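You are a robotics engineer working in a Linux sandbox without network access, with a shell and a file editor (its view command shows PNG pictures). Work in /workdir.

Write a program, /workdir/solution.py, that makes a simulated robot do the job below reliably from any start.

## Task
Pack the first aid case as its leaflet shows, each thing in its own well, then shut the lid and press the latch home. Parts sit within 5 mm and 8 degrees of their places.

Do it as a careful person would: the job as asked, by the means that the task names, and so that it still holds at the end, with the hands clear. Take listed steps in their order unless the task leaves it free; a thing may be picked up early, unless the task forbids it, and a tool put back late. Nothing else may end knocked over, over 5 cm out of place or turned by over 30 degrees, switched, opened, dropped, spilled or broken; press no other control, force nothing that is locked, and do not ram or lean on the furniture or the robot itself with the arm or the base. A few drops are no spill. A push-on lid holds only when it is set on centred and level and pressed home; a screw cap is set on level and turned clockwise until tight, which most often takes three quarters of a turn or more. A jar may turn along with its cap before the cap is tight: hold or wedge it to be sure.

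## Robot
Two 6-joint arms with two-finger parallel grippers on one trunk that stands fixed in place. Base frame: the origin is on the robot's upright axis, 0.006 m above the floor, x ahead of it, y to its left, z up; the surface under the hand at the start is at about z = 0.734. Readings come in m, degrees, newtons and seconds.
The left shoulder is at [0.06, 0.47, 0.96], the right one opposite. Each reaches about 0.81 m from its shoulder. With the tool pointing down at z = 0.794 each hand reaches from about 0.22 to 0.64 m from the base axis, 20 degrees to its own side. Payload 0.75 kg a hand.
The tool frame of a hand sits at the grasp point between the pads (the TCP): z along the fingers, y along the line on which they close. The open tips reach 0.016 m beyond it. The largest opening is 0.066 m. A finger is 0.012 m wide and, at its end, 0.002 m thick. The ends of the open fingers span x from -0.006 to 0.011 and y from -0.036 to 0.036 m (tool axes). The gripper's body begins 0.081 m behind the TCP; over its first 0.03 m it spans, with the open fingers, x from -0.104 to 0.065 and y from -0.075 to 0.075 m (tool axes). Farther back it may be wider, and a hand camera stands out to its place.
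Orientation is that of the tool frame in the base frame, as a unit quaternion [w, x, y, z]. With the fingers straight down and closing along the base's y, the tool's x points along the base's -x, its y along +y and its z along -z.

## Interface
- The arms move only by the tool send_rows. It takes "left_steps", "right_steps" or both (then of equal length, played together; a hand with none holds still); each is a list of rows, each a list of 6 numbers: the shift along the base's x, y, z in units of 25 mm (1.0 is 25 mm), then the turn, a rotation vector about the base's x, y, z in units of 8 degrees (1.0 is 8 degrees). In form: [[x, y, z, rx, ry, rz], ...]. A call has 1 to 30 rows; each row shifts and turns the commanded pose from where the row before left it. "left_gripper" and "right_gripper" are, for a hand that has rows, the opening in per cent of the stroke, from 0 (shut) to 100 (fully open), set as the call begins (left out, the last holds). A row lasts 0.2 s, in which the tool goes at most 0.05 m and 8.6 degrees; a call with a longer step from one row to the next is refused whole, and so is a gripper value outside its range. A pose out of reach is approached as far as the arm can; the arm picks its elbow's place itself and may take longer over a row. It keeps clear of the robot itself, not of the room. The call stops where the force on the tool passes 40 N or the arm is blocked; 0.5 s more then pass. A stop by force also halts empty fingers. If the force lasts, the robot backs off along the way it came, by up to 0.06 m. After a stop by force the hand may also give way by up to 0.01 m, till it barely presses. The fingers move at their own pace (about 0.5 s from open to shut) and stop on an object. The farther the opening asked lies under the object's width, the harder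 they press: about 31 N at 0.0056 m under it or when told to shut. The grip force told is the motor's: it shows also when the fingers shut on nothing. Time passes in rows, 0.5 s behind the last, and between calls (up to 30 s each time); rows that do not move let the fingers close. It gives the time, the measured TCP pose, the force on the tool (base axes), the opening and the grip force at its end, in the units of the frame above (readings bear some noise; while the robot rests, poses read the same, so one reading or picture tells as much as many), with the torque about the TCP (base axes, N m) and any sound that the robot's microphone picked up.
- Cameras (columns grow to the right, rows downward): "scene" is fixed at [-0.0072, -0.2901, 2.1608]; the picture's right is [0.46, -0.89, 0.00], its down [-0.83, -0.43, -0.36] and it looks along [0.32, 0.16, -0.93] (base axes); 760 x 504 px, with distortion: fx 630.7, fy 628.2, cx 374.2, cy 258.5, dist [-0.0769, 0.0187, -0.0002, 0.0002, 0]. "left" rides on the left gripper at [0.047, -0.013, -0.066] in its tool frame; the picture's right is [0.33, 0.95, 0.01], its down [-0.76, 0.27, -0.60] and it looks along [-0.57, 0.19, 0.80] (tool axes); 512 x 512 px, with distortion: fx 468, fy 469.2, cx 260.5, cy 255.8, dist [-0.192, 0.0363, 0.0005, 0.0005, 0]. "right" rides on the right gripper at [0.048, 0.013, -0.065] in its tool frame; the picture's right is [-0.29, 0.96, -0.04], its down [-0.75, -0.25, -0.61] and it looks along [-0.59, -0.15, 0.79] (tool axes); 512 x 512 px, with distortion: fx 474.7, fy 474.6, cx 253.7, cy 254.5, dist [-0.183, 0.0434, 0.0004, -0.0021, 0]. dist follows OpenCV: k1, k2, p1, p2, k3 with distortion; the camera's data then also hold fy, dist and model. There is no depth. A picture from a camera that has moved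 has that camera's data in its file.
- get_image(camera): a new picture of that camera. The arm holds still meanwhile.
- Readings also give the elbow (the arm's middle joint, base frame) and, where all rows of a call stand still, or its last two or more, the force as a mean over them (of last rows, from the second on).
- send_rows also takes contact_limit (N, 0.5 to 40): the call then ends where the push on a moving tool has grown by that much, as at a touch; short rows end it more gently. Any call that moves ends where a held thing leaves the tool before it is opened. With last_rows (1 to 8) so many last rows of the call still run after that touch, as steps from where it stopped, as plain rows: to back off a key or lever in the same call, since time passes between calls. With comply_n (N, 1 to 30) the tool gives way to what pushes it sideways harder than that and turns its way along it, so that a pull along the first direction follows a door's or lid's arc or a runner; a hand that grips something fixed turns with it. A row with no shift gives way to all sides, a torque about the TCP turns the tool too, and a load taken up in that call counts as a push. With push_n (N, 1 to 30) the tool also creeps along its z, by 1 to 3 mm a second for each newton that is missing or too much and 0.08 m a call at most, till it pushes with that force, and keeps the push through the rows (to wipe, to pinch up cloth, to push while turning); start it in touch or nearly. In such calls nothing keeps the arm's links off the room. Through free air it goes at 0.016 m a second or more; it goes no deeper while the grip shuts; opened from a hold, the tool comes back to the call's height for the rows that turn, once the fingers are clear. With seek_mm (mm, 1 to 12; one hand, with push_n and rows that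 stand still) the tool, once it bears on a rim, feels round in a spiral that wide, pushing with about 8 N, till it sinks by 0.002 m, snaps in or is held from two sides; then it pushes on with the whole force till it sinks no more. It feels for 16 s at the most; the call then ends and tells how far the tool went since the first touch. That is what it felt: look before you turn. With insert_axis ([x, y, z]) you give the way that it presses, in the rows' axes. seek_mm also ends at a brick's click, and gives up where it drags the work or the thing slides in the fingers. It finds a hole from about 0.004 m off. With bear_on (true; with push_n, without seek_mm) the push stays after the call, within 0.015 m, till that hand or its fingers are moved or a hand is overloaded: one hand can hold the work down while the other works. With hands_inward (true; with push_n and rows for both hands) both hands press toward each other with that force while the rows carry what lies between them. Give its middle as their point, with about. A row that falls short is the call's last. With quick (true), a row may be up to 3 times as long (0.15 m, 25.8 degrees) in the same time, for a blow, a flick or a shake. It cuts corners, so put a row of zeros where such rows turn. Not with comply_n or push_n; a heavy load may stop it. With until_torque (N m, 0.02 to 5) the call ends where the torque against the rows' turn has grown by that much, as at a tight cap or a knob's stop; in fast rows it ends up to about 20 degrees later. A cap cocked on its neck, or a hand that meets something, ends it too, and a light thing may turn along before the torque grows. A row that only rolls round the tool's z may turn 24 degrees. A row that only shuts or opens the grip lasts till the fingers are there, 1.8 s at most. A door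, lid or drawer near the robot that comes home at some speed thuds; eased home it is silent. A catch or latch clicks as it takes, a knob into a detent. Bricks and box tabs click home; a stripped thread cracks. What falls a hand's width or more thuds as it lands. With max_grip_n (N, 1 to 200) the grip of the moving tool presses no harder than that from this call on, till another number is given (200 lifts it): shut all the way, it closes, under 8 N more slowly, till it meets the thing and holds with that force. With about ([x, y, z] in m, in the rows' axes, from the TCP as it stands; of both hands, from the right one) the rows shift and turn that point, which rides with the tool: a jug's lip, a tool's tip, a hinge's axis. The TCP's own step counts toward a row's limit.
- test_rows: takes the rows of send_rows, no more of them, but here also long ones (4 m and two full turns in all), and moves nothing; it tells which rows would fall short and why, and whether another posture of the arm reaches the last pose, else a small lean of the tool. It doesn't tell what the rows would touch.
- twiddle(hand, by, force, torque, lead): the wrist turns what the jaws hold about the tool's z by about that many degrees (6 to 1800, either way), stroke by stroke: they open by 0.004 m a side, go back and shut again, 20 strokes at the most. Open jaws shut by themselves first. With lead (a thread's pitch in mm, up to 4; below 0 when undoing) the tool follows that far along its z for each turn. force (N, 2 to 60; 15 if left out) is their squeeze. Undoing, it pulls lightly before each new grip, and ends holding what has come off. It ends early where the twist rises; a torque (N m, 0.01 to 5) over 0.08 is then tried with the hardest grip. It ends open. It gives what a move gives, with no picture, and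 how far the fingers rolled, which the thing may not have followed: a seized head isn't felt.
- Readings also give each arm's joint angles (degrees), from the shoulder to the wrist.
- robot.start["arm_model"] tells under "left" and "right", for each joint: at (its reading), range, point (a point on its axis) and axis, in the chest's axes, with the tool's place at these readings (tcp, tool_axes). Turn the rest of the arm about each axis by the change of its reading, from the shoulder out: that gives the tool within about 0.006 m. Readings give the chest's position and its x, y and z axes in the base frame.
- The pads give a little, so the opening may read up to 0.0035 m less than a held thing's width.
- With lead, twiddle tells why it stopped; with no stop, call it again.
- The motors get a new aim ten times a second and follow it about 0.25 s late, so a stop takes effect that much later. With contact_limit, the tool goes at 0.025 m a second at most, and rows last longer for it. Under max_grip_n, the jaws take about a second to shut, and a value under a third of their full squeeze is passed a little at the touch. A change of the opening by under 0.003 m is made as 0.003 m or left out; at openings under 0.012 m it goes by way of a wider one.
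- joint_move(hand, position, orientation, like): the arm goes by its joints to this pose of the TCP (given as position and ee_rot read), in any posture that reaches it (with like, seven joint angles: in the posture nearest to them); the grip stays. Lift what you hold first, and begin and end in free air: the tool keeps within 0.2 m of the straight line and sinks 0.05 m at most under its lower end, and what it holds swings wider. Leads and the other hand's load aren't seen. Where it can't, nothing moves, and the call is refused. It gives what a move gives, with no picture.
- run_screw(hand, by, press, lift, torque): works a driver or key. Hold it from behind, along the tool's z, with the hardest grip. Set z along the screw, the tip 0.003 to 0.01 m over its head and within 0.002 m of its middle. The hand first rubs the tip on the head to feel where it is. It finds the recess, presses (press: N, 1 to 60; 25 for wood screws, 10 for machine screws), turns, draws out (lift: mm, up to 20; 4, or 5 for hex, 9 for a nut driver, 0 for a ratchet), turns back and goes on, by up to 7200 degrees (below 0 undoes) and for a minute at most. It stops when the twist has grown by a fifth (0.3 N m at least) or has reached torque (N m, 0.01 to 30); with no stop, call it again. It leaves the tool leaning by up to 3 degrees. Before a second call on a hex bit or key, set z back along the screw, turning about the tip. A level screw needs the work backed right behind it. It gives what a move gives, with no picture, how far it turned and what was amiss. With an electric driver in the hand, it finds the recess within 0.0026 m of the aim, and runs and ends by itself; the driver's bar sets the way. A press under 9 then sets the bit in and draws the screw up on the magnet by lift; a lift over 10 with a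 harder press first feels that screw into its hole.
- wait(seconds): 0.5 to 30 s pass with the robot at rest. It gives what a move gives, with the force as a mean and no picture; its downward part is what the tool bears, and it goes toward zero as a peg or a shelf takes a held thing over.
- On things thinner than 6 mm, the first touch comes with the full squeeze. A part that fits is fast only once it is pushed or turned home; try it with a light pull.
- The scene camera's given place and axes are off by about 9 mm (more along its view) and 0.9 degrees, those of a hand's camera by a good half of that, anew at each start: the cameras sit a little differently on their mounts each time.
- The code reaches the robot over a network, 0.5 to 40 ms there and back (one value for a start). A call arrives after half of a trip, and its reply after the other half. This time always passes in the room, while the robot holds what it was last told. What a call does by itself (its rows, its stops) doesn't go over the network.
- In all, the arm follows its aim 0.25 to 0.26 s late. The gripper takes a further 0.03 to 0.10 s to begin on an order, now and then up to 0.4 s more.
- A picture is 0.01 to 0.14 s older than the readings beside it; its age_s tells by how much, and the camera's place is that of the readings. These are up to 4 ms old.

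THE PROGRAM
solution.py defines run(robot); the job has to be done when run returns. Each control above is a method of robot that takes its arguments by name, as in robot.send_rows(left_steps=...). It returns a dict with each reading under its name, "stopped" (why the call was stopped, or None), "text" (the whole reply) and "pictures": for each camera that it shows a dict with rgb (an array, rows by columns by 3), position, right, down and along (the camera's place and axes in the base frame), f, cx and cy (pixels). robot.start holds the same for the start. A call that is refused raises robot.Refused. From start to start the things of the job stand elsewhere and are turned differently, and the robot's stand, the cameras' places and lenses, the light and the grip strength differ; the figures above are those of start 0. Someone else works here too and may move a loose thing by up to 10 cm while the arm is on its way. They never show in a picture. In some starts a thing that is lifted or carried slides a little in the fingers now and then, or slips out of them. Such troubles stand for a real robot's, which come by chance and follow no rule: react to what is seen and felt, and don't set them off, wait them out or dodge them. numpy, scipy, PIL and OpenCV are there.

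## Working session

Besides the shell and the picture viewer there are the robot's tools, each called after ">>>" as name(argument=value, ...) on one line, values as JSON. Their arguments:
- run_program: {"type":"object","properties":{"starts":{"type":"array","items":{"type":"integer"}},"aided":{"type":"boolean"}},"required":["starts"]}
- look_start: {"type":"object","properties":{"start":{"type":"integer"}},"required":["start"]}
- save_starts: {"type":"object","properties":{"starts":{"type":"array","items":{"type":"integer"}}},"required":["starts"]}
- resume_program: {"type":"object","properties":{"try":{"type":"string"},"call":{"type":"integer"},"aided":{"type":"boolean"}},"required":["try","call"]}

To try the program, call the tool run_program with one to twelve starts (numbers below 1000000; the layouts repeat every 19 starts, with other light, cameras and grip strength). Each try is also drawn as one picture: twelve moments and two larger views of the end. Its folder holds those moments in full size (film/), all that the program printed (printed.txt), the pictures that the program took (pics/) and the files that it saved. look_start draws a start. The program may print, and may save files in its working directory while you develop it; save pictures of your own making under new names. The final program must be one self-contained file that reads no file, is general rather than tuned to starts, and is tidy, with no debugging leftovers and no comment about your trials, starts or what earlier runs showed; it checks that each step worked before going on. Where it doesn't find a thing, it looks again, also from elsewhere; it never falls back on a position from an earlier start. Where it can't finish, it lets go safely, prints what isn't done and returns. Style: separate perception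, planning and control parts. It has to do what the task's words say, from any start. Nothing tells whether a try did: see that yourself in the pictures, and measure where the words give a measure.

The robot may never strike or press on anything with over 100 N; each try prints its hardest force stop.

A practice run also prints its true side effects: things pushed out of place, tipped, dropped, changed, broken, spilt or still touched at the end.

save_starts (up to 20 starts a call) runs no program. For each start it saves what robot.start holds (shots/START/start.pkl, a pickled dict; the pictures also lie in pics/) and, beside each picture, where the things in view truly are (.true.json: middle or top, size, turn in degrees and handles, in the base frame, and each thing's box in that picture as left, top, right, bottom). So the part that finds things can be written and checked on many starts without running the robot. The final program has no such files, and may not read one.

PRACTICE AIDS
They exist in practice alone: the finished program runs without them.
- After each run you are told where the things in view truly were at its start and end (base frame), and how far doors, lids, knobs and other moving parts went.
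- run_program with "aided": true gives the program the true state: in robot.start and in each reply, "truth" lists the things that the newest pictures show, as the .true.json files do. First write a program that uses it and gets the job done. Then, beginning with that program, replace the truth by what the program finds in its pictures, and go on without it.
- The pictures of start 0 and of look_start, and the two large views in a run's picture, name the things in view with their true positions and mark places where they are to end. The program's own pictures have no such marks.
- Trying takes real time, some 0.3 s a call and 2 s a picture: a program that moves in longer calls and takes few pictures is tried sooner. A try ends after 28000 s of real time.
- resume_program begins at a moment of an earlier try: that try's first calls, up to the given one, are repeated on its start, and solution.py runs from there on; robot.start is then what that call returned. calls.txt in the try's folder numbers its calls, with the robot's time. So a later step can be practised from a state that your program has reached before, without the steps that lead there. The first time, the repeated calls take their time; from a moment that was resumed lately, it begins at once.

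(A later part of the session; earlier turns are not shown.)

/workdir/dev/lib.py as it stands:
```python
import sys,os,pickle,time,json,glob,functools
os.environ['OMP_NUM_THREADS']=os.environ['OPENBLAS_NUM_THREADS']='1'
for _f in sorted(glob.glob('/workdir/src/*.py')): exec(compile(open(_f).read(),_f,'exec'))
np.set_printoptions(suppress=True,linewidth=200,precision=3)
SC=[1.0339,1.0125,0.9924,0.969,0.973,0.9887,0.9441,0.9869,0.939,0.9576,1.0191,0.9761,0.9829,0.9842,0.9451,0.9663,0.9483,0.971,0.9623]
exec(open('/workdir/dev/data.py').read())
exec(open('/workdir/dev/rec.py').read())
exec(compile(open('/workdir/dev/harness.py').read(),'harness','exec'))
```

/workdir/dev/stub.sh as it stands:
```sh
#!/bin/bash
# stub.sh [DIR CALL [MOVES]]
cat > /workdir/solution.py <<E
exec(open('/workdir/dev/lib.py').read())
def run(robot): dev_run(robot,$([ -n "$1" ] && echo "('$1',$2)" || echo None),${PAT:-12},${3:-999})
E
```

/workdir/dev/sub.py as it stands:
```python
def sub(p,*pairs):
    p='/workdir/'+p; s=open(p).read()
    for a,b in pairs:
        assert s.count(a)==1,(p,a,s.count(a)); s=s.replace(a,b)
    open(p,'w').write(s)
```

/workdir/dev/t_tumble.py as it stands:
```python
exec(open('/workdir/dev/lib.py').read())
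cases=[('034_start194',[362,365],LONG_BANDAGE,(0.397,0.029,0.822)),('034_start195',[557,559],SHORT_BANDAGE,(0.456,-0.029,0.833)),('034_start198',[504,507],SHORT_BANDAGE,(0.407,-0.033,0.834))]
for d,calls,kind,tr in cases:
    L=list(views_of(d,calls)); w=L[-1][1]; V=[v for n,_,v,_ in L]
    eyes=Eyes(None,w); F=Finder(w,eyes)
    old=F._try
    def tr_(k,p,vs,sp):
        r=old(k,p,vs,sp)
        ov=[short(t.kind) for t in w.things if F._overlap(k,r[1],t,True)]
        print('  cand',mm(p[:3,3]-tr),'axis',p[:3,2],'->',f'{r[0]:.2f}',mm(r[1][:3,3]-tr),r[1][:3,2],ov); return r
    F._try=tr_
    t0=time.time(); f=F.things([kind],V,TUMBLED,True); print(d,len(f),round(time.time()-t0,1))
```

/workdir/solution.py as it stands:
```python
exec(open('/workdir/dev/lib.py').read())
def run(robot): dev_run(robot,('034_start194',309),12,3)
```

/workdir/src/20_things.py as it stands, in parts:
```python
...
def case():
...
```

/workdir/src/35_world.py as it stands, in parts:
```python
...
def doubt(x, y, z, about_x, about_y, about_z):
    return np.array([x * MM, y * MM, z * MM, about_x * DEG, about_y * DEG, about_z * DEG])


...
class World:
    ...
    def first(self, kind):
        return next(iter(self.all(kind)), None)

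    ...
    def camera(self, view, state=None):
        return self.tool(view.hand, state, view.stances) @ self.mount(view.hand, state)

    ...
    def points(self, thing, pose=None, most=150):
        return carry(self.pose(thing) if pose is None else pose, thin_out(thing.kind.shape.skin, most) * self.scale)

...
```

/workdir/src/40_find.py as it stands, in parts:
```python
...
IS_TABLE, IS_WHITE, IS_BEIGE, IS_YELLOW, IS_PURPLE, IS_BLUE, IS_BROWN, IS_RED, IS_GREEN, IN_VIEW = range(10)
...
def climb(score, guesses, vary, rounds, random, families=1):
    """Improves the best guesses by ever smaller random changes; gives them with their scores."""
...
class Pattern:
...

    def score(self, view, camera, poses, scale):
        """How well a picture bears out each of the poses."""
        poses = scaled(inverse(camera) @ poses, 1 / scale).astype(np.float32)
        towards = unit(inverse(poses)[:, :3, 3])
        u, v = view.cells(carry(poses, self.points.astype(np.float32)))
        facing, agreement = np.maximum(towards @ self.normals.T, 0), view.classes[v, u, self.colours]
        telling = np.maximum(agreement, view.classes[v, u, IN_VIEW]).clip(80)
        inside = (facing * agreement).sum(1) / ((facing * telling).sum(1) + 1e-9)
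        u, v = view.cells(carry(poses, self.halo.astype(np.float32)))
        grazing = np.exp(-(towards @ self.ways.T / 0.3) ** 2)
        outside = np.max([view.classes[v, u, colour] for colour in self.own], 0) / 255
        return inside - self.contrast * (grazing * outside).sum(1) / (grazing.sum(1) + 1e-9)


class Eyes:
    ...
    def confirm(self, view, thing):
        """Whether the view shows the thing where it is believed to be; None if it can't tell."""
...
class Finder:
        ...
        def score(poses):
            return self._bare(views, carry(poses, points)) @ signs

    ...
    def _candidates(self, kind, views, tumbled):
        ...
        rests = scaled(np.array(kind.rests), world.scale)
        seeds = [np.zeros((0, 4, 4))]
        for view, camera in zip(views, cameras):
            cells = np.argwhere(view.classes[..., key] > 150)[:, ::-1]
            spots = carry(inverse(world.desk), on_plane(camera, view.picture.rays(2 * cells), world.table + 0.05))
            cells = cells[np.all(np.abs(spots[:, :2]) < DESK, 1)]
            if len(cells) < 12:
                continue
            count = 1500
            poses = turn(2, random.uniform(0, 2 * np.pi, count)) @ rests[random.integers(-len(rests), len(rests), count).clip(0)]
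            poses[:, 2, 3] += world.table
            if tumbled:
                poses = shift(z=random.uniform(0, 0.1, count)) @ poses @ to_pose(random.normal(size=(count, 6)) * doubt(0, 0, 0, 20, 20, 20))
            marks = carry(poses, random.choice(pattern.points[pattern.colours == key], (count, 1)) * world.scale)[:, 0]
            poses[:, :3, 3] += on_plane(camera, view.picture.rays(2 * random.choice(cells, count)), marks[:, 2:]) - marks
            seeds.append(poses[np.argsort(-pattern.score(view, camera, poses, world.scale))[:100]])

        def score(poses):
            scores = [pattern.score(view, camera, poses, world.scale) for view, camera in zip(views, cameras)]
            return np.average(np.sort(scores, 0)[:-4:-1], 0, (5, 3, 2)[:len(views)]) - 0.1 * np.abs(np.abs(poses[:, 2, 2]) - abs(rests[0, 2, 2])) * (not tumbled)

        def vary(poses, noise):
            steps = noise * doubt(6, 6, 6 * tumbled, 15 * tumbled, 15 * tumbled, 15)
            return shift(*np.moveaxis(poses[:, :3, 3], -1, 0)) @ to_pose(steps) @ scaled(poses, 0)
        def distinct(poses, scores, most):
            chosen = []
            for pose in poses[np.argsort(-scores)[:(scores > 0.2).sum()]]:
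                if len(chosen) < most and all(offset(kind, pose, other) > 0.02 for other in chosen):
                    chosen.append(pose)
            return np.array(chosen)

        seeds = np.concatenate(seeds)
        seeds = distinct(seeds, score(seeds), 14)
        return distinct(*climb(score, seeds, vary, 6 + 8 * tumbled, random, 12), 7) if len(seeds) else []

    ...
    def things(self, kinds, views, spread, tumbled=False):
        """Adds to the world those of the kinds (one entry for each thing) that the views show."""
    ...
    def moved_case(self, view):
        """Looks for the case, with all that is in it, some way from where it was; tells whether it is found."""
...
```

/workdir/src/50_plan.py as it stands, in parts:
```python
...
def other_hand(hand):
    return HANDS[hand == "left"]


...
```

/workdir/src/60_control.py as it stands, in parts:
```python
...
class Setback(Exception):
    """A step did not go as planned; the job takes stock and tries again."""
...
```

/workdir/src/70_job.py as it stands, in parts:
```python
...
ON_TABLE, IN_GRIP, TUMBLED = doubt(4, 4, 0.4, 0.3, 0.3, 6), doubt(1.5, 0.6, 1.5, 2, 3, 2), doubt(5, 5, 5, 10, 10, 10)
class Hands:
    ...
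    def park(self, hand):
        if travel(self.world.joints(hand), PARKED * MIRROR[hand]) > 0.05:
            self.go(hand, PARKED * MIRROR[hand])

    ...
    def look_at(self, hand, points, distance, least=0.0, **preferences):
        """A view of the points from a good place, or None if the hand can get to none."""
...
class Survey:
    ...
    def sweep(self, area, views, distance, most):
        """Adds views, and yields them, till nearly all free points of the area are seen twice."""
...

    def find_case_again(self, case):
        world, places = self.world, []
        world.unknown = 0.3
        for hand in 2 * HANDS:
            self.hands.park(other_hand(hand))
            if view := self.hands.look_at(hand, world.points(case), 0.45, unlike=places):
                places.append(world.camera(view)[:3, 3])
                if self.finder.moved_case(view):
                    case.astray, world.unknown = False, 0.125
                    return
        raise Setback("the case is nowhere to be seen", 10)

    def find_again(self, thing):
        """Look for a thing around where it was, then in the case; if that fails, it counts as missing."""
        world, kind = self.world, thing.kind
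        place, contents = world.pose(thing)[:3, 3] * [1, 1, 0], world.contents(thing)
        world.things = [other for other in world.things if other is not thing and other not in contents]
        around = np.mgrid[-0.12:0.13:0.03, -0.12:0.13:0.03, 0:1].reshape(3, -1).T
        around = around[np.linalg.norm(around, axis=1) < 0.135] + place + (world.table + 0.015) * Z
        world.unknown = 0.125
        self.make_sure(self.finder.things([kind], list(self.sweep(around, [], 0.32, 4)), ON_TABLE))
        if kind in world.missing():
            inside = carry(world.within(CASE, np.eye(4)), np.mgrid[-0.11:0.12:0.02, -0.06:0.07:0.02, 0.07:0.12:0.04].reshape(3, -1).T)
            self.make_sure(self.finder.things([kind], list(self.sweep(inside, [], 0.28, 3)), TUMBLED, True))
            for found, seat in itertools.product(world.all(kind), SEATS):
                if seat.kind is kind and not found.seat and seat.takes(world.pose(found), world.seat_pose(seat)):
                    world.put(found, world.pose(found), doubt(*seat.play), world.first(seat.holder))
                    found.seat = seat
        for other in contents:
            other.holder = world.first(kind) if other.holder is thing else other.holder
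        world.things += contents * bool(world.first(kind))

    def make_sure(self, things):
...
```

```bash
cd /workdir && cat > /tmp/e.py <<'E'
exec(open('dev/sub.py').read())
sub('src/40_find.py',
("""        seeds = distinct(seeds, score(seeds), 14)
        return distinct(*climb(score, seeds, vary, 6 + 8 * tumbled, random, 12), 7) if len(seeds) else []""",
"""        seeds = distinct(seeds, score(seeds), 40 if tumbled else 14)
        return distinct(*climb(score, seeds, vary, 6 + 14 * tumbled, random, 12), 20 if tumbled else 7) if len(seeds) else []"""),
("""            count = 1500
""","""            count = 6000 if tumbled else 1500
"""),
("""doubt(0, 0, 0, 20, 20, 20))""","""doubt(0, 0, 0, 25, 25, 25))"""),
)
E
python3 /tmp/e.py; sed -i "s/        print('  cand'/        if r[0]>.1: print('  cand'/; s/,ov); return r/,ov)\n        return r/" dev/t_tumble.py; python3 dev/t_tumble.py 2>&1 | head -50; sed -n 95,208p src/30_edges.py
```

```text
  cand -4.7 -8.1 3.5 axis [ 0.009  0.693 -0.721] -> 0.13 -0.8 -4.7 -0.6 [ 0.146  0.509 -0.848] []
034_start194 1 4.0
  cand 17.9 23.5 -26.4 axis [-0.167 -0.425  0.89 ] -> 0.14 22.3 24.4 -33.2 [-0.402 -0.469  0.786] ['tray', 'purpl']
  cand 15.4 14.7 -8.3 axis [-0.21  -0.423  0.882] -> 0.12 12.6 12.0 -8.3 [-0.281 -0.25   0.927] ['tray']
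  cand 13.2 23.8 -13.0 axis [ 0.054 -0.616  0.786] -> 0.15 11.8 18.1 -14.0 [-0.137 -0.462  0.877] ['tray']
034_start195 0 2.0
  cand 4.6 0.8 -22.2 axis [0.036 0.242 0.97 ] -> 0.13 7.3 6.4 2.0 [-0.027  0.393  0.919] []
  cand 4.8 5.7 -3.1 axis [0.025 0.292 0.956] -> 0.12 7.0 9.5 11.3 [-0.03   0.308  0.951] []
034_start198 1 3.5
    covariance that is believed for it.
    """

    CANDIDATES = 8

    def __init__(self, picture, shape, pose, others, up, spread, most):
        edges = shape.edges_from(inverse(pose)[:3, 3])
        points = carry(pose, edges[:, :3])
        keep = np.flatnonzero((points[:, 2] > 0.015) & picture.shows(picture.project(points)))
        keep = thin_out(keep, 3 * most)
        solids = [(shape, pose)] + others
        depth = trace(solids, points[keep] / points[keep, 2:], up)[0]
        keep = thin_out(keep[depth > points[keep, 2] - 1.5 * MM], most)
        self.count = len(keep)
        if self.count < 8:
            return
        local, points, tangent = edges[keep, :3], points[keep], edges[keep, 3:] @ pose[:3, :3].T
        self.index, self.pixels = keep, picture.project(points)
        along = unit(picture.project(points + 1e-4 * tangent) - self.pixels)
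        self.normals = np.c_[-along[:, 1], along[:, 0]]
        self.zoom = picture.focal / points[:, 2]
        slope = np.c_[self.normals, -(self.normals * points[:, :2]).sum(1) / points[:, 2]]
        slope = self.zoom[:, None] * slope @ pose[:3, :3]
        self.jacobian = np.c_[slope, np.cross(local, slope)]
        self.doubt = np.sqrt(np.mean(np.sum((self.jacobian @ spread) ** 2, 1)))
        self.range = int(np.clip(3.5 * self.doubt + 5, 7, 110))
        sides = [trace(solids, picture.rays(self.pixels + k * 1.2 * self.normals), up) for k in (-1, 1)]
        self._search(picture, along, sides)

    def _search(self, picture, along, sides):
        offsets = np.arange(-self.range - 2, self.range + 3)
        track = self.pixels[:, None] + offsets[:, None] * self.normals[:, None]
        strips = [picture.colours(track + k * 2.0 * along[:, None]) for k in (-1, 0, 1)]
        strip = sum(strips) / 3
        across = np.linalg.norm(strip[:, 2:] - strip[:, :-2], axis=-1)
        lengthwise = np.linalg.norm(strips[2] - strips[0], axis=-1)[:, 2:-2] / 2
        before, peak, after = across[:, :-2], across[:, 1:-1], across[:, 2:]
        seen = strip[:, :-4], strip[:, 4:]
        contrast = peak / (3 + 0.02 * (seen[0] + seen[1]).mean(-1))
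        quality = (peak > before) * (peak >= after) * picture.shows(track[:, 2:-2])
        quality = quality * contrast ** 2 / (contrast ** 2 + 1) * peak ** 2 / (peak ** 2 + 6 * lengthwise ** 2 + 1)
        for colour, (_, wanted, owner) in zip(seen, sides):
            tint = chroma(wanted)[:, None]
            miss = tint_distance(chroma(colour), tint) / (0.14 + 0.2 * np.linalg.norm(tint, axis=-1))
            floor = np.where(owner == 0, 0.15, 0.6)[:, None]
            quality = quality * (floor + (1 - floor) * np.exp(-0.5 * miss ** 2))
        step = np.log((sides[1][1] + 15) / (sides[0][1] + 15))
        agreement = (unit(np.log((seen[1] + 15) / (seen[0] + 15))) * unit(step)[:, None]).sum(-1)
        trust = np.clip(np.linalg.norm(step, axis=-1), 0, np.where((sides[0][2] == 0) & (sides[1][2] == 0), 0.9, 0.6))
        quality = quality * (1 - trust[:, None] * np.clip(0.8 - agreement, 0, 1))
        place = offsets[2:-2] + np.clip(0.5 * (after - before) / (2 * peak - before - after + 1e-6), -0.5, 0.5)
        best = np.argsort(-quality, 1)[:, :self.CANDIDATES]
        self.place, self.quality = np.take_along_axis(place, best, 1), np.take_along_axis(quality, best, 1)

    def _support(self, moved, width):
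        return self.quality * np.exp(-0.5 * ((self.place - moved[..., None]) / width) ** 2)

    def explore(self, mean, spread, random):
        """The step that fits best, by a random search that narrows down from the belief."""
        effect, start = self.jacobian @ spread, self.jacobian @ mean
        grid = np.arange(-self.range - 3, self.range + 3.01, 0.5)
        rows = np.arange(self.count) * len(grid)
        guesses = random.normal(size=(2500 if self.doubt > 6 else 600, 6)) * 1.2
        width, jitter = max(1.2, 0.22 * self.doubt), 0.35
        inner = np.linalg.cholesky(np.linalg.inv(effect.T @ effect / self.count / max(self.doubt / 2, 1) ** 2 + np.eye(6)))
        for _ in range(7):
            table = self._support(np.tile(grid[:, None], self.count), width).max(-1).T
            table[:, [0, -1]] = 0
            cell = np.clip(np.round((guesses @ effect.T + start - grid[0]) * 2), 0, len(grid) - 1)
            score = table.ravel()[cell.astype(int) + rows].mean(1) - 0.002 * (guesses ** 2).sum(1)
            elite = guesses[np.argsort(-score)[:25]]
            guesses = np.vstack([elite, np.repeat(elite, 16, 0) + jitter * random.normal(size=(400, 6)) @ inner.T])
            width, jitter = max(1.2, 0.68 * width), 0.72 * jitter
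        return mean + spread @ elite[0]

    def refine(self, step, mean, spread):
        """Least squares from `step` on; leaves the measurement in `normal`, `pull` and `score`."""
        noise = np.hypot(0.6, 0.2 * MM * self.zoom)
        for widen in (3.0, 3.0, 2.2, 2.2, 1.6, 1.6, 1.6):
            support = self._support(self.jacobian @ step, widen * noise[:, None])
            self.target = self.place[np.arange(self.count), support.argmax(1)]
            self.weight = support.max(1)
            weighted = self.jacobian.T * self.weight / noise ** 2 * min(1.0, 70 / self.count)
            self.normal, self.pull = weighted @ self.jacobian, weighted @ self.target
            step = mean + spread @ np.linalg.solve(spread.T @ self.normal @ spread + np.eye(6),
                                                   spread.T @ (self.pull - self.normal @ mean))
        self.score = self.weight.mean()
        return step


def thin_out(items, most):
    return items[np.linspace(0, len(items) - 1, most).astype(int)] if len(items) > most else items


def fit_pose(picture, shape, believed, spread, others, up):
    """Fits a shape to a picture; gives None where too little of it is in view."""
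    random, pose = np.random.default_rng(0), believed
    for stage in range(4):
        mean = to_step(inverse(pose) @ believed)
        narrow = (1.0, 0.25, 0.0, 0.0)[stage]
        match = EdgeMatch(picture, shape, pose, others, up, spread * narrow, 250 if narrow else 600)
        if match.count < 8:
            return None
        step = np.zeros(6)
        if match.doubt > 1.0:
            step = match.explore(mean * (stage == 0), spread * narrow, random)
        step = match.refine(step, mean, spread)
        if stage < 3:
            pose = pose @ to_pose(step)
    match.about, match.pose = pose, pose @ to_pose(step)
    match.surprise = np.linalg.norm(np.linalg.solve(spread, step - mean))
    return match
```

```bash
cd /workdir && cat > /tmp/e.py <<'E'
exec(open('dev/sub.py').read())
sub('src/40_find.py',
('''    def score(self, view, camera, poses, scale):
        """How well a picture bears out each of the poses."""''',
'''    def score(self, view, camera, poses, scale, on_white=False):
        """How well a picture bears out each of the poses; on a white ground only the coloured parts tell."""'''),
("""        telling = np.maximum(agreement, view.classes[v, u, IN_VIEW]).clip(80)
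        inside = (facing * agreement).sum(1) / ((facing * telling).sum(1) + 1e-9)
""","""        telling = np.maximum(agreement, view.classes[v, u, IN_VIEW]).clip(255 if on_white else 80)
        facing *= (self.colours != IS_WHITE) | (not on_white)
        inside = (facing * agreement).sum(1) / ((facing * telling).sum(1) + 1e-9)
"""),
("scores = [pattern.score(view, camera, poses, world.scale) for","scores = [pattern.score(view, camera, poses, world.scale, tumbled) for"),
("pattern.score(view, camera, poses, world.scale))[:100]","pattern.score(view, camera, poses, world.scale, tumbled))[:count // 15]"),
)
E
python3 /tmp/e.py; python3 dev/t_tumble.py 2>&1 | head -50
```

```text
  cand -5.2 -20.5 -2.6 axis [-0.12  -0.395  0.911] -> 0.11 -1.3 -9.8 -0.5 [-0.117 -0.393  0.912] []
034_start194 0 4.3
  cand 18.0 24.2 -28.0 axis [-0.169 -0.409  0.897] -> 0.15 22.5 24.5 -33.5 [-0.415 -0.458  0.786] ['tray', 'purpl']
  cand 20.4 31.9 -44.2 axis [-0.212 -0.357  0.91 ] -> 0.11 24.1 30.7 -42.8 [-0.331 -0.329  0.884] ['tray', 'purpl']
  cand -0.0 19.7 -36.0 axis [0.873 0.322 0.367] -> 0.25 1.6 12.7 -29.6 [0.733 0.281 0.62 ] ['tray', 'purpl']
  cand -3.8 13.2 -24.4 axis [-0.795 -0.237 -0.558] -> 0.18 1.3 12.3 -28.3 [-0.734 -0.279 -0.619] ['tray', 'purpl']
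  cand 17.7 14.7 -8.1 axis [-0.26  -0.439  0.86 ] -> 0.19 11.4 14.8 -8.1 [-0.194 -0.416  0.888] ['tray']
034_start195 0 2.8
  cand -4.8 -1.5 -0.7 axis [-0.724 -0.594 -0.349] -> 0.28 -4.1 0.6 -1.6 [-0.591 -0.606 -0.532] []
  cand -4.3 -6.7 -16.9 axis [-0.594 -0.701 -0.395] -> 0.27 -4.0 0.1 -2.5 [-0.595 -0.602 -0.533] []
  cand -6.3 -1.0 6.9 axis [0.418 0.772 0.478] -> 0.27 -4.0 0.3 -1.4 [0.593 0.601 0.535] []
  cand 4.6 6.1 -5.5 axis [-0.103  0.321  0.941] -> 0.12 7.0 9.4 9.2 [-0.038  0.282  0.959] ['tray']
034_start198 1 4.2
```

```bash
cd /workdir && cat > /tmp/e.py <<'E'
exec(open('dev/sub.py').read())
sub('src/70_job.py',
('''    def find_case_again(self, case):
        world, places = self.world, []
        world.unknown = 0.3
        for hand in 2 * HANDS:
            self.hands.park(other_hand(hand))
            if view := self.hands.look_at(hand, world.points(case), 0.45, unlike=places):
                places.append(world.camera(view)[:3, 3])
                if self.finder.moved_case(view):
                    case.astray, world.unknown = False, 0.125
                    return
        raise Setback("the case is nowhere to be seen", 10)
''','''    def look_around(self, points, distance):
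        """Yields views of the points from four different sides."""
        places = []
        for hand in sorted(2 * HANDS):
            self.hands.park(other_hand(hand))
            if view := self.hands.look_at(hand, points, distance, unlike=places):
                places.append(self.world.camera(view)[:3, 3])
                yield view

    def find_case_again(self, case):
        self.world.unknown = 0.3
        if not any(map(self.finder.moved_case, self.look_around(self.world.points(case), 0.45))):
            raise Setback("the case is nowhere to be seen", 10)
        case.astray, self.world.unknown = False, 0.125
'''),
('''            self.make_sure(self.finder.things([kind], list(self.sweep(inside, [], 0.28, 3)), TUMBLED, True))
''','''            views = [view for view in self.look_around(inside, 0.28) if self.eyes.confirm(view, world.first(CASE))]
            self.make_sure(self.finder.things([kind], views, TUMBLED, True))
'''))
E
python3 /tmp/e.py; dev/stub.sh 034_start194 352 2; cat src/55_tasks.py
```

```text
PICK_PLAY = 12 * MM  # how much wider than a thing the jaws open around it
SET_DOWN, SKEWED, SLIDE, HOPELESS = 4.0, 7.0, 7.0, 30.0  # costs, against about 1 for an easy hold


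@dataclass
class Move:
    """One pick and place."""
    thing: Thing
    hand: str
    grip: np.ndarray  # the tool's pose in the thing's frame
    held: np.ndarray  # the same once the jaws have squared the thing up
    width: float
    goal: object  # a seat, or a pose on the table
    cost: float
    nudged: tuple = ()  # neighbours that the fingers may push aside


def risk(cost):
    """One hard move is worse than several fairly easy ones."""
    return cost + cost ** 2 / 12


def tool_choices(grasps, symmetry, poses):
    """Pose number, grasp number, tool pose and awkwardness of every hold that points downward."""
    frames = poses[:, None] @ symmetry
    rise, cant = (frames[..., 2, :3] @ grasps.poses[:, :3, axis].T for axis in (2, 1))
    index = pose, twin, grasp = np.nonzero((rise < -0.15) & (np.abs(cant) < 0.4))
    return pose, grasp, frames[pose, twin] @ grasps.poses[grasp], 10 * cant[index] ** 2 + 1 + rise[index]


class Options:
    """All ways for the hands to hold a thing at some poses; clearances are checked on demand."""

    def __init__(self, motion, obstacles, kind, grasps, hands, poses, costs, plays):
        self.motion, self.obstacles, self.kind, self.poses = motion, obstacles, kind, poses
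        pose, grasp, tool, cost = tool_choices(grasps, kind.symmetry, poses)
        parts = []
        for hand in hands:
            wrist = tool[:, :3, 3] - WRIST * tool[:, :3, 2]
            k = np.flatnonzero(np.linalg.norm(wrist - SHOULDER[hand], axis=1) < 0.605)
            q, raised = solve_joints(hand, tool[k]), solve_joints(hand, shift(z=0.045) @ tool[k])
            glance = np.arccos(-tool[k, 2, :3] @ motion.world.mount(hand)[:3, 2])
            total = (np.maximum(motion.strain(hand, q), motion.strain(hand, raised)) + 0.8 * glance ** 2
                     + cost[k] + costs[pose[k]] + grasps.costs[grasp[k]] / 2)
            good = np.isfinite(total) & (np.abs(raised - q).max(1) < 40 * DEG)
            parts.append((k[good], np.full(good.sum(), HANDS.index(hand)), q[good], total[good]))
        k, self.hand, self.q, self.cost = (np.concatenate(column) for column in zip(*parts))
        self.pose, self.tool, self.width = pose[k], tool[k], grasps.widths[grasp[k]]
        self.hold, self.holds = 2 * grasp[k] + self.hand, 2 * len(grasps.poses)
        self.opening = np.minimum(self.width + plays[self.pose], STROKE)
        self.checked = np.zeros(len(k), bool)

    def check(self, ranking, count=300):
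        """Add the cost of clearance to the best-ranked options that lack it."""
        waiting = np.flatnonzero(~self.checked & np.isfinite(ranking))
        picks = waiting[np.argsort(ranking[waiting])[:count + self.checked.sum() // 4]]
        for hand, opening in set(zip(self.hand[picks], self.opening[picks])):
            part = picks[(self.hand[picks] == hand) & (self.opening[picks] == opening)]
            body = Body(self.motion.world, HANDS[hand], opening)
            self.cost[part] += tightness(self.obstacles.clearance(body, self.q[part]))
        self.checked[picks] = True

    def straddle(self, among, pose):
        """Strike off those of these options whose open fingers would come down on the thing at a pose."""
        tips = np.reshape([finger_points(side, STROKE, np.arange(-40, 17, 8)) for side in (-1, 1)], (-1, 3))
        tips, blocks = carry(inverse(pose) @ self.tool[among], tips), self.kind.shape.blocks
        gap = block_distance(tips[:, :, None] - blocks[:, :3], blocks[:, 3:]).min((1, 2), initial=1)
        self.cost[among] += np.where(gap > 5 * MM, 0, np.inf)

    def usable(self, k):
        """Is there a way out with the thing? If not, the option is struck off."""
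        world = self.motion.world
        load = carry(inverse(self.tool[k]) @ self.poses[self.pose[k]], thin_out(self.kind.shape.skin, 150) * world.scale)
        if self.motion.way_out(Body(world, HANDS[self.hand[k]], self.width[k], load), self.obstacles, self.tool[k]) is None:
            self.cost[k] = np.inf
        return np.isfinite(self.cost[k])

    def cheapest(self, among=True):
        for _ in range(60):
            ranking = np.where(among, self.cost, np.inf)
            if not np.isfinite(ranking).any():
                break
            k = ranking.argmin()
            if not self.checked[k]:
                self.check(ranking)
            elif self.usable(k):
                return k
        return None

    def chain(self, starts, goals):
        """First pick, first place and cost of the cheapest moves from one of the starts to a goal."""
        for _ in range(80):
            table = np.full((len(self.poses), self.holds), np.inf)
            np.minimum.at(table, (self.pose, self.hold), self.cost)
            come, come_holding = self._spread(table, starts)
            go, go_holding = self._spread(table, goals)
            picking = come[self.pose] + self.cost + go_holding[self.hold]
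            placing = come_holding[self.hold] + self.cost + go[self.pose]
            ranking = np.minimum(picking, placing)
            if not np.isfinite(ranking).any():
                break
            if not self.checked[ranking < ranking.min() + 1e-6].all():
                self.check(ranking)
                continue
            pick = np.where(starts[self.pose], picking, np.inf).argmin()
            place = np.where((self.hold == self.hold[pick]) & ~starts[self.pose], placing, np.inf).argmin()
            if self.usable(pick) and self.usable(place):
                return pick, place, picking[pick]
        return None

    @staticmethod
    def _spread(table, ends):
        """Least cost between the ends and each pose, and between them and each hold."""
        poses = np.where(ends, 0, np.inf)
        for _ in range(3):
            holds = (poses[:, None] + table).min(0)
            poses = np.minimum(poses, (holds + table).min(1) + SET_DOWN)
        return poses, (poses[:, None] + table).min(0)


class PackingPlanner:
    """Decides which hand takes which thing how, and where it puts it."""

    def __init__(self, world, motion):
        self.world, self.motion = world, motion

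    def options(self, kind, obstacles, poses, costs=0.0, plays=PICK_PLAY):
        grasps = Grasps(scaled(kind.grasps.poses, self.world.scale), kind.grasps.widths * self.world.scale, kind.grasps.costs)
        blank = np.zeros(len(poses))
        return Options(self.motion, obstacles, kind, grasps, HANDS, np.array(poses), costs + blank, plays + blank)

    def releases(self, goal):
        """The poses at which a thing may be let go for a goal, with their costs and plays."""
        if not isinstance(goal, Seat):
            poses = goal.reshape(-1, 4, 4)
            return poses, np.zeros(len(poses)), np.full(len(poses), PICK_PLAY)
        poses, costs = goal.releases()
        return self.world.holder_pose(goal) @ scaled(poses, self.world.scale), costs, np.full(len(costs), goal.kind.release)

    def spots(self, thing, obstacles, rests, margin=0.012):
        """Free poses for a thing on the table, within reach of either hand or of both."""
        world, kind = self.world, thing.kind
        grid = np.mgrid[-0.31:0.2:0.015, -0.55:0.5:0.015, 0:1].reshape(3, -1).T
        places = carry(shift(z=world.table) @ world.desk, grid)
        low, high = (obstacles.room(places + height * Z) for height in (0.02, 0.11))
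        low = np.minimum(low, DESK[0] + grid[:, 0] + 0.01) - np.sort(kind.shape.half)[1]
        free = np.where(low > margin, np.minimum(low, 0.06) / 0.06 + np.minimum(high, 0.12) / 0.24, -np.inf)
        spans = [np.linalg.norm((places - SHOULDER[hand])[:, :2], axis=1) for hand in HANDS]
        left, right = (np.maximum(np.abs(span - 0.42) - 0.12, 0) ** 2 / 0.12 ** 2 for span in spans)
        chosen = []
        for stretch, count in ((left + right, 5), (left + 0.04 * right, 2), (right + 0.04 * left, 2)):
            for _ in range(count):
                chosen.append(places[np.argmax(free - stretch)])
                free[np.linalg.norm(places - chosen[-1], axis=1) < 0.05] = -np.inf
        poses = []
        for rest in rests:
            turns = [0] if kind.round and rest[2, 2] > 0.5 else range(0, 360 if kind is TRAY else 180, 30)
            poses += [shift(*place) @ turn(2, a * DEG) @ scaled(rest, world.scale) for place in chosen for a in turns]
        points = world.points(thing, np.array(poses), 40)
        on_desk = np.all(np.abs(carry(inverse(world.desk), points)[..., :2]) < DESK - 0.015, (1, 2))
        return np.array(poses)[on_desk & (obstacles.room(points).min(1) > margin)]

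    def skews(self, thing):
        """Poses into which the closing jaws would turn a thing that they can't meet squarely."""
        kind, here = thing.kind, self.world.pose(thing)
        upright, top = abs(here[2, 2]) > 0.7, shift(z=kind.shape.half[2] - 0.01)
        if kind is TRAY or (kind.round and upright):
            return []
        return [shift(*here[:3, 3]) @ turn(2, spin * DEG) @ scaled(here, 0) @ top @ turn(1, lean * DEG) @ inverse(top)
                for spin in (0, -25, 25) for lean in (0, -22, 22)[:1 + 2 * upright]][1:]

    def _move(self, thing, skews, stops, goals, seat=None, nudged=()):
        """The first move of the best chain, by way of any stops, to one of the goals."""
        poses, costs, plays = goals
        here = self.world.pose(thing)
        role = np.repeat(range(4), (1, len(skews), len(stops), len(poses)))
        options = self.options(thing.kind, Obstacles.around(self.world, [thing, *nudged]), [here, *skews, *stops, *poses],
                               np.r_[np.where(role == 1, SKEWED, 0)[role < 3], costs],
                               np.r_[np.where(role == 1, STROKE, PICK_PLAY)[role < 3], plays])
        options.straddle(role[options.pose] == 1, here)
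        found = options.chain(role < 2, role == 3)
        if found is None:
            return None
        pick, place, cost = found
        start, end = options.pose[[pick, place]]
        return Move(thing, HANDS[options.hand[pick]], *inverse(options.poses[[0, start]]) @ options.tool[pick],
                    options.width[pick], seat if seat and role[end] == 3 else options.poses[end], cost, nudged)

    def towards(self, thing, seat, nudged=()):
        """The next move that brings a thing nearer to its seat, or None."""
        move = self._move(thing, [], [], self.releases(seat), seat, nudged)
        for rests, enough in ((thing.kind.rests[:1], 12), (thing.kind.rests, HOPELESS))[:2 - thing.kind.soft]:
            if move and move.cost < enough:
                break
            stops = self.spots(thing, Obstacles.around(self.world, [thing]), rests)
            move = self._move(thing, self.skews(thing), stops, self.releases(seat), seat, nudged) or move
        return move

    def aside(self, thing, reserved):
        """A move of a thing to a spot away from the reserved shapes, where it can be taken up again."""
        obstacles = Obstacles.around(self.world, [thing], extra=reserved)
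        poses = self.spots(thing, obstacles, thing.kind.rests[:1], 0.033)
        if not len(poses):
            return None
        later, costs = self.options(thing.kind, obstacles, poses), np.full(len(poses), np.inf)
        later.check(later.cost + self.motion.random.uniform(0, 3, len(later.cost)), 3000)
        far = int(self.world.pose(self.world.first(CASE))[1, 3] > 0)
        np.minimum.at(costs, later.pose[later.checked], (later.cost + (later.hand == far))[later.checked])
        return self._move(thing, self.skews(thing), [], (poses, costs, np.full(len(poses), PICK_PLAY)))

    def pairs(self):
        """The empty seats of the leaflet's first unfinished step, each with the things that fit it."""
        world = self.world
        step = next(step for step in STEPS if not all(world.filled(seat) for seat in step))
        return {seat: [thing for thing in world.all(seat.kind) if not thing.seat] for seat in step if not world.filled(seat)}

    def packing_move(self):
        for seat, things in self.pairs().items():
            moves = [move for thing in things if (move := self.towards(thing, seat))]
            if moves:
                return min(moves, key=lambda move: move.cost)
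        return None

    def freeing_move(self):
        """A move that frees a hemmed-in thing from its neighbour, or None."""
        world = self.world
        for seat, things in self.pairs().items():
            for thing in things:
                gaps = {other: np.linalg.norm(world.points(thing)[:, None] - world.points(other), axis=-1).min()
                        for other in world.things if other is not thing and other.kind is not CASE and not other.seat}
                near = sorted(gaps, key=gaps.get)[:3]
                for count, other in enumerate(near, 1):
                    move = self.towards(thing, seat, near[:count])
                    if move:
                        reserved = [(HAND, world.pose(thing) @ move.grip, 1)]
                        move = self.aside(other, reserved) or (move if gaps[other] < 0.02 else None)
                    if move:
                        return move
        return None

    def placing(self, thing, width, goal):
        """Where to let go of a held thing, given how it sits in the hand; None if it can't be done."""
        grasp = Grasps(inverse(self.world.in_hand(thing))[None], np.array([width]), np.zeros(1))
        options = Options(self.motion, Obstacles.around(self.world), thing.kind, grasp, [thing.holder], *self.releases(goal))
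        k = options.cheapest()
        return None if k is None else options.tool[k] @ self.world.in_hand(thing)


class CasePlanner:
    """Decides whether the case should be slid to where its wells and the things are easier to reach."""

    def __init__(self, world, packing, closing):
        self.world, self.packing, self.closing = world, packing, closing
        self.wrists, self.facing = {}, None

    def _wrists(self, seat):
        """Places of the wrist in the case's frame from which a seat can be filled, with their costs."""
        if seat not in self.wrists:
            world, grasps = self.world, seat.kind.grasps
            grasps = Grasps(scaled(grasps.poses, world.scale), grasps.widths * world.scale, grasps.costs)
            poses, costs, _ = self.packing.releases(seat)
            placed = [(CASE.shape, world.within(CASE, np.eye(4)))] + world.covers()
            placed += [(other.kind.shape, world.seat_pose(other)) for other in SEATS[:SEATS.index(seat)]]
            obstacles = Obstacles([(shape, pose, world.scale) for shape, pose in placed])
            _, grasp, tool, _ = tool_choices(grasps, seat.kind.symmetry, np.array(seat.kind.rests[:1]))
            picking = np.full(len(grasps.poses), np.inf)
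            np.minimum.at(picking, grasp, (np.arccos(np.minimum(-tool[:, 2, 2], 1)) / (45 * DEG)) ** 4)
            pose, grasp, tool, cost = tool_choices(grasps, seat.kind.symmetry, poses)
            cost = cost + costs[pose] + grasps.costs[grasp] + picking[grasp]
            some = np.argsort(cost + self.packing.motion.random.uniform(0, 25, len(cost)))[:7000]
            tool, cost, widths = tool[some], cost[some], grasps.widths[grasp[some]]
            for width in np.unique(widths):
                body = Body(world, "left", width + seat.kind.release, limbs=False)
                cost[widths == width] += tightness(obstacles.clearance(body, tool[widths == width, None]))
            order = np.argsort(cost)[:np.isfinite(cost).sum()]
            wrists = (inverse(placed[0][1]) @ tool[order] @ shift(z=-WRIST))[:, :3, 3]
            keep = np.unique(np.round(wrists / 0.02), axis=0, return_index=True)[1]
            self.wrists[seat] = wrists[keep], cost[order][keep]
        return self.wrists[seat]

    @staticmethod
    def _reaching_costs(hand, poses, wrists, costs):
        """With the case at each of the poses, the cost of the best place for the wrist that is in reach."""
        span = np.linalg.norm(carry(poses, wrists) + 0.03 * Z - SHOULDER[hand], axis=-1)
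        return (costs + np.exp(np.minimum(span - 0.588, 0.1) / 0.008)).min(1, initial=HOPELESS)

    def _placing_costs(self, thing, seat, poses):
        """Roughly what it would cost to fill a seat with the case at each of the poses."""
        best = np.full(len(poses), HOPELESS)
        for hand in HANDS:
            fetch = np.linalg.norm((self.world.pose(thing)[:3, 3] - SHOULDER[hand])[:2])
            best = np.minimum(best, self._reaching_costs(hand, poses, *self._wrists(seat)) + SET_DOWN * np.clip((fetch - 0.62) / 0.1, 0, 1))
        return best

    def _closing_costs(self, poses):
        """Roughly what it would cost to hold the lid down and press the latch."""
        ways = unit(self.packing.motion.random.normal(size=(400, 3)))

        def touching(hand, point, push):
            good = ways[(ways @ push > 0.4) & (ways[:, 2] < 0)]
            return self._reaching_costs(hand, poses, point - (WRIST + TIP[2]) * good, 6 * (1 - good @ unit(push - 0.5 * Z)))

        return np.min([touching(hand, 0.09 * Z - 0.13 * Y, Y) + touching(other_hand(hand), 0.12 * Z, -Z) for hand in HANDS], 0)

    def _picking_costs(self, thing, gone, bulk, shifts):
        """What it would cost to take up a thing after each of the case's shifts."""
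        world, skews = self.world, self.packing.skews(thing)
        options = self.packing.options(thing.kind, Obstacles.around(world, gone), [world.pose(thing), *skews],
                                       np.r_[0, [SKEWED] * len(skews)])
        options.check(options.cost, 1500)
        order = np.argsort(options.cost)
        order = order[options.checked[order] & np.isfinite(options.cost[order])]
        order = order[np.sort(np.unique(np.round(options.q[order] / (15 * DEG)), axis=0, return_index=True)[1])]
        best = np.full(len(shifts), HOPELESS)
        for k in np.r_[order[:20], thin_out(order[20:], 40)]:
            hand, worse = HANDS[options.hand[k]], best > options.cost[k] + 0.5
            gap = bulk.clearance(Body(world, hand, options.opening[k]), inverse(shifts[worse, None]) @ link_frames(hand, options.q[k]))
            best[worse] = np.minimum(best[worse], options.cost[k] + tightness(gap - 4 * MM))
        return best

    def _shapes(self):
        world = self.world
        return [(shape, pose, world.scale) for shape, pose in [(CASE_BULK, world.within(CASE, np.eye(4)))] + world.covers()]

    def _ways(self):
        """Slides that keep the case on the table and off the walls, with their costs; the first is none."""
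        world, here = self.world, self.world.within(CASE, np.eye(4))
        self.facing = heading(here[:3, 0]) if self.facing is None else self.facing
        dx, dy, spin = np.c_[np.zeros(3), np.mgrid[-0.22:0.09:0.02, -0.24:0.25:0.02, -24:25:12].reshape(3, -1)]
        spin = np.r_[0, wrap(self.facing + spin[1:] * DEG - heading(here[:3, 0]))]
        steps = np.c_[np.c_[dx, dy, 0 * dx] @ here[:3, :3], 0 * dx, 0 * dx, spin]
        ways = here @ to_pose(np.linspace(0, 1, 7)[:, None] * steps[:, None]) @ inverse(here)
        outline = np.vstack([carry(pose, thin_out(shape.skin, 60) * scale) for shape, pose, scale in self._shapes()])
        fixed = Obstacles.around(world, world.things)
        free = [k for k, way in enumerate(ways) if np.linalg.norm(steps[k]) > 0.015
                and fixed.room(carry(way[2::2], outline)).min() > 0.025
                and carry(inverse(world.desk) @ way[-1], outline[:60])[:, 0].min() > 0.02 - DESK[0]]
        return ways[[0] + free], np.r_[0, (SLIDE + 15 * np.hypot(dx, dy) + 0.06 * np.abs(spin) / DEG)[free]]

    def _estimates(self, ways, urgent):
        """Roughly what packing would cost after each slide, and which things must first make room."""
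        world, blocking, helps = self.world, {}, not urgent or LID in urgent
        bulk, goals = Obstacles(self._shapes()), ways[:, -1] @ world.within(CASE, np.eye(4))
        total = risk(self._closing_costs(goals) / 2)
        gone = [thing for thing in world.things if thing.kind is CASE or thing.seat]
        for seat in (seat for seat in SEATS if not world.filled(seat)):
            thing = next(thing for thing in world.all(seat.kind) if thing not in gone)
            gone.append(thing)
            points = world.points(thing, most=30)
            gaps = np.array([bulk.distances(carry(inverse(way), points)).min((1, 2)) for way in ways])
            picking = self._picking_costs(thing, gone + world.all(seat.kind), bulk, ways[:, -1])
            picking[(gaps < np.minimum(gaps[:, :1] - 3 * MM, [0.012] * 6 + [0.03])).any(1)] = np.inf
            clearing = picking[0] + SET_DOWN if picking[0] < HOPELESS else np.inf
            blocking[thing], picking = picking > clearing, np.minimum(picking, clearing)
            placing = self._placing_costs(thing, seat, goals)
            total = total + risk(np.minimum(picking + placing, np.maximum(picking, HOPELESS)))
            helps = helps | ((seat in urgent) & (np.maximum(picking, placing) < HOPELESS))
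        return np.where(helps, total, np.inf), blocking

    def _rehearse(self, way, blockers, urgent, limit):
        """The cost of all work that is left, planned in full, and the moves that make the slide."""
        world, case, moves = self.world, self.world.first(CASE), []
        reserved = [(shape, step @ pose, scale) for shape, pose, scale in self._shapes() for step in way[2::2]]
        for thing in blockers + [case] * (not np.allclose(way[-1], np.eye(4))):
            moves.append(self._slide(case, way[::3] @ world.pose(case)) if thing is case else self.packing.aside(thing, reserved))
            if not moves[-1]:
                return np.inf, []
            world.put(thing, moves[-1].goal, np.zeros(6))
        closing = self.closing.cost()
        if (closing == np.inf) if LID in urgent else (urgent and not self.packing.packing_move()):
            return np.inf, []
        total = sum(risk(move.cost) for move in moves) + risk(min(closing, HOPELESS / 2))
        for seat in SEATS:
            if total < limit and not world.filled(seat):
                alike = [thing for thing in world.all(seat.kind) if not thing.seat]
                move = next(filter(None, (self.packing.towards(thing, seat, alike) for thing in alike)), None)
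                thing, total = (move.thing, total + risk(move.cost)) if move else (alike[0], total + risk(HOPELESS))
                world.put(thing, world.seat_pose(seat), np.zeros(6), world.first(seat.holder))
                thing.seat = seat
        return total, moves

    def moves(self, urgent=()):
        """Moves that clear the way and slide the case; none if it is best left where it is.

        One of the urgent seats, or the lid if that is named, must be within reach afterwards.
        """
        ways, efforts = self._ways()
        estimates, blocking = self._estimates(ways, urgent)
        corners = carry(ways[:, -1] @ self.world.within(CASE, np.eye(4)), np.array([0.13 * X, -0.13 * X]))
        least, best = np.inf, []
        for attempt in range(25):
            k = (estimates + efforts).argmin()
            if estimates[k] == np.inf or (attempt >= 6 and least < estimates[k] + 10 * attempt):
                break
            with self.world.supposing():
                blockers = [thing for thing in blocking if blocking[thing][k]]
                cost, moves = self._rehearse(ways[k], blockers, urgent, least - efforts[k])
            if cost + efforts[k] < least:
                least, best = cost + efforts[k], moves
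            similar = np.linalg.norm(corners - corners[k], axis=-1).max(1) < 0.035 + 0.02 * (cost == np.inf)
            estimates[1:][similar[1:]] = estimates[k] = np.inf
        return best

    def _slide(self, case, poses):
        """The hold by which one hand can slide the case through the poses."""
        options = self.packing.options(CASE, Obstacles.around(self.world), poses)
        options.check(np.where(options.pose == 0, options.cost, np.inf), 2000)
        options.obstacles = Obstacles.around(self.world, [thing for thing in self.world.things if thing is case or thing.seat])
        options.check(options.cost, 2000)
        table = np.full((len(poses), options.holds), np.inf)
        table[options.pose, options.hold] = options.cost
        ranking = np.where(options.pose == 0, table.sum(0)[options.hold], np.inf)
        if not np.isfinite(ranking).any():
            return None
        k = ranking.argmin()
        grip = inverse(poses[0]) @ options.tool[k]
        return Move(case, HANDS[options.hand[k]], grip, grip, options.width[k], poses[-1], ranking[k])
```

>>> resume_program(try="034_start194", call=352, aided=true)

```text
start 194: the program ran to its end; ended at 1122 s after 122 calls; force stops 0; side effects: none; picture: runs/039_start194/film.png
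truly, at the start (base frame, m): first aid case middle [0.541, 0.026, 0.791], turned 31.0 degrees; white dressing carton middle [0.384, -0.484, 0.762], turned -38.0 degrees; purple lozenge carton middle [0.574, -0.18, 0.769], turned 24.0 degrees; yellow plaster carton middle [0.701, 0.265, 0.782], turned 159.0 degrees; small saline bottle middle [0.324, -0.093, 0.802], turned -4.0 degrees; small antiseptic bottle middle [0.362, 0.365, 0.802], turned -36.0 degrees; red balm pot middle [0.351, 0.011, 0.766], turned -167.0 degrees; long crepe bandage middle [0.436, 0.247, 0.759]; long crepe bandage middle [0.558, 0.361, 0.759]; long crepe bandage middle [0.299, 0.143, 0.759]; lift out tray middle [0.365, -0.288, 0.758], turned -2.0 degrees; short crepe bandage middle [0.552, -0.308, 0.757]; plaster tape reel middle [0.507, -0.503, 0.758], turned -165.0 degrees; plaster tape reel middle [0.481, 0.398, 0.758], turned 123.0 degrees; green latch middle [0.463, 0.156, 1.006], turned to 70.0 degrees (shut 0.0, open 80.0); case lid middle [0.47, 0.144, 0.91], turned to 110.0 degrees (shut 0.0, open 110.0)
truly, at the end (base frame, m): first aid case middle [0.39, -0.002, 0.791], turned 6.0 degrees; white dressing carton middle [0.303, -0.013, 0.767], turned -174.0 degrees; purple lozenge carton middle [0.353, 0.023, 0.774], turned 7.0 degrees; yellow plaster carton middle [0.447, 0.003, 0.788], turned 6.0 degrees; small saline bottle middle [0.285, 0.303, 0.802], turned -136.0 degrees; small antiseptic bottle middle [0.362, 0.365, 0.802], turned -36.0 degrees; red balm pot middle [0.359, -0.042, 0.772], turned 157.0 degrees; long crepe bandage middle [0.436, 0.247, 0.759]; long crepe bandage middle [0.401, 0.045, 0.797]; long crepe bandage middle [0.407, -0.004, 0.798]; lift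 out tray middle [0.365, -0.288, 0.758], turned -2.0 degrees; short crepe bandage middle [0.552, -0.308, 0.757]; plaster tape reel middle [0.507, -0.503, 0.758], turned -165.0 degrees; plaster tape reel middle [0.481, 0.398, 0.758], turned 123.0 degrees; case lid middle [0.377, 0.135, 0.91], turned to 110.0 degrees (shut 0.0, open 110.0); green case handle middle [0.377, 0.141, 0.882], turned to 0.1 degrees (shut 0.0, open 90.0)
truly, parts that move: green latch turns from 0 (shut) to 80 (open) degrees: 70 at the start, 70 to 70 on the way, 70 at the end; case lid turns from 0 (shut) to 110 (open) degrees: 110 at the start, 110 to 110 on the way, 110 at the end; green case handle turns from 0 (shut) to 90 (open) degrees: 0.1 at the start, 0.1 to 0.1 on the way, 0.1 at the end
StopIteration() 474 41
```

```bash
cd /workdir && grep -E "MOVE|DONE|SETBACK|grip|release|suppose|witness" runs/039_start194/log.txt | head -40; dev/stub.sh 034_start198 488 2
```

```text
[372] MOVE long r seat c2 grip (2.2 3.9 -42.4 | 23.5 13.6 -118.2) cpu 20
[377]  grip r 53.0 -> 54.0 0.0 
[382]  grip r 0.0 -> 23.2 2.1 
[389] PIC l measure_load witness
[392] PIC l measure_load witness
[392]  witness shift -5.9 -4.5 3.6 | -7.7 8.3 0.8
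[398] PIC l measure_load witness
[398]  witness shift -0.6 -1.2 0.3 | -0.6 0.5 -0.1
[407] PIC l measure_load witness
[410] PIC l measure_load witness
[414] PIC l measure_load witness
[414]  witness shift -0.8 0.2 0.4 | -1.1 2.2 0.3
[420]  release at -0.8 -0.6 5.3 0.1 tilt 27.7
[421]  grip r 42.0 -> 41.8 0.0 
[426]  grip r 66.0 -> 65.9 0.1 
[428]    suppose 1 0.46 -1.6 -1.2 -0.2 2.8
[428]    suppose 1 0.46 -1.7 -1.2 -0.4 2.9
[428] DONE long r seat c2 [-1.7 -1.2 -0.2 / 2.8] TRUE long -0,-2,-2/0 ''
[428] MOVE long l seat c8 grip (-6.1 -1.1 39.0 | -11.1 127.1 5.5) cpu 34
[432]  grip l 41.0 -> 41.8 0.1 
[439]  grip l 0.0 -> 23.8 1.4 
[446] PIC r measure_load witness
[446]  witness shift -3.1 -2.2 -0.3 | -1.5 3.2 -0.6
[451] PIC r measure_load witness
[451]  witness shift -0.5 -0.3 0.1 | -0.1 0.7 -0.2
[457] PIC r measure_load witness
[459] PIC r measure_load witness
[459]  witness shift 0.8 -0.5 0.5 | 0.4 -0.5 0.6
[465]  release at -0.1 -0.8 4.1 0.1 tilt 51.7
[466]  grip l 42.0 -> 41.6 0.0 
[471]  grip l 66.0 -> 65.6 0.1 
[474]    suppose 1 0.45 0.4 -0.2 -0.7 1.1
[474]    suppose 1 0.47 0.0 -0.5 -6.2 1.0
[474] DONE long l seat c8 [0.2 -0.4 -0.8 / 0.8] TRUE long 0,-2,-1/0 ''
```

>>> resume_program(try="034_start198", call=488, aided=true)

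```text
start 198: the program ran to its end; ended at 1891 s after 245 calls; force stops 0; side effects: none; picture: runs/040_start198/film.png
truly, at the start (base frame, m): first aid case middle [0.524, 0.003, 0.788], turned -30.0 degrees; white dressing carton middle [0.44, -0.376, 0.759], turned -61.0 degrees; purple lozenge carton middle [0.565, -0.389, 0.766], turned 99.0 degrees; yellow plaster carton middle [0.342, 0.222, 0.779], turned -1.0 degrees; small saline bottle middle [0.574, 0.33, 0.798], turned -157.0 degrees; small antiseptic bottle middle [0.419, 0.555, 0.798], turned 23.0 degrees; red balm pot middle [0.67, 0.206, 0.764], turned -114.0 degrees; long crepe bandage middle [0.478, 0.252, 0.756]; long crepe bandage middle [0.276, 0.437, 0.756]; long crepe bandage middle [0.401, 0.339, 0.756]; lift out tray middle [0.411, -0.217, 0.756], turned -62.0 degrees; short crepe bandage middle [0.54, -0.272, 0.754]; plaster tape reel middle [0.309, -0.148, 0.755], turned 52.0 degrees; plaster tape reel middle [0.573, 0.231, 0.755], turned 13.0 degrees; green latch middle [0.597, 0.129, 0.995], turned to 70.0 degrees (shut 0.0, open 80.0); case lid middle [0.59, 0.117, 0.901], turned to 110.0 degrees (shut 0.0, open 110.0)
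truly, at the end (base frame, m): first aid case middle [0.444, 0.001, 0.788], turned -19.0 degrees; white dressing carton middle [0.362, 0.027, 0.764], turned 161.0 degrees; yellow plaster carton middle [0.494, -0.018, 0.784], turned 161.0 degrees; small saline bottle middle [0.547, 0.001, 0.803], turned -82.0 degrees; small antiseptic bottle middle [0.522, -0.069, 0.803], turned 78.0 degrees; long crepe bandage middle [0.442, -0.052, 0.794]; long crepe bandage middle [0.458, -0.005, 0.793]; long crepe bandage middle [0.474, 0.039, 0.793]; lift out tray middle [0.38, 0.02, 0.816], turned -19.0 degrees; short crepe bandage middle [0.407, -0.033, 0.834]; plaster tape reel middle [0.309, -0.148, 0.755], turned 52.0 degrees; plaster tape reel middle [0.573, 0.231, 0.755], turned 13.0 degrees; first aid case leaflet middle [0.776, -0.315, 0.88], turned -80.0 degrees; green latch middle [0.492, 0.139, 0.995], turned to 70.0 degrees (shut 0.0, open 80.0); case lid middle [0.488, 0.127, 0.901], turned to 110.0 degrees (shut 0.0, open 110.0)
truly, parts that move: green latch turns from 0 (shut) to 80 (open) degrees: 70 at the start, 70 to 70 on the way, 70 at the end; case lid turns from 0 (shut) to 110 (open) degrees: 110 at the start, 110 to 110 on the way, 110 at the end; green case handle turns from 0 (shut) to 90 (open) degrees: 0 at the start, 0 to 0 on the way, 0 at the end
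625:not found: short crepe bandage@['search'] | 733:not found: short crepe bandage@['search'] 733 34
```

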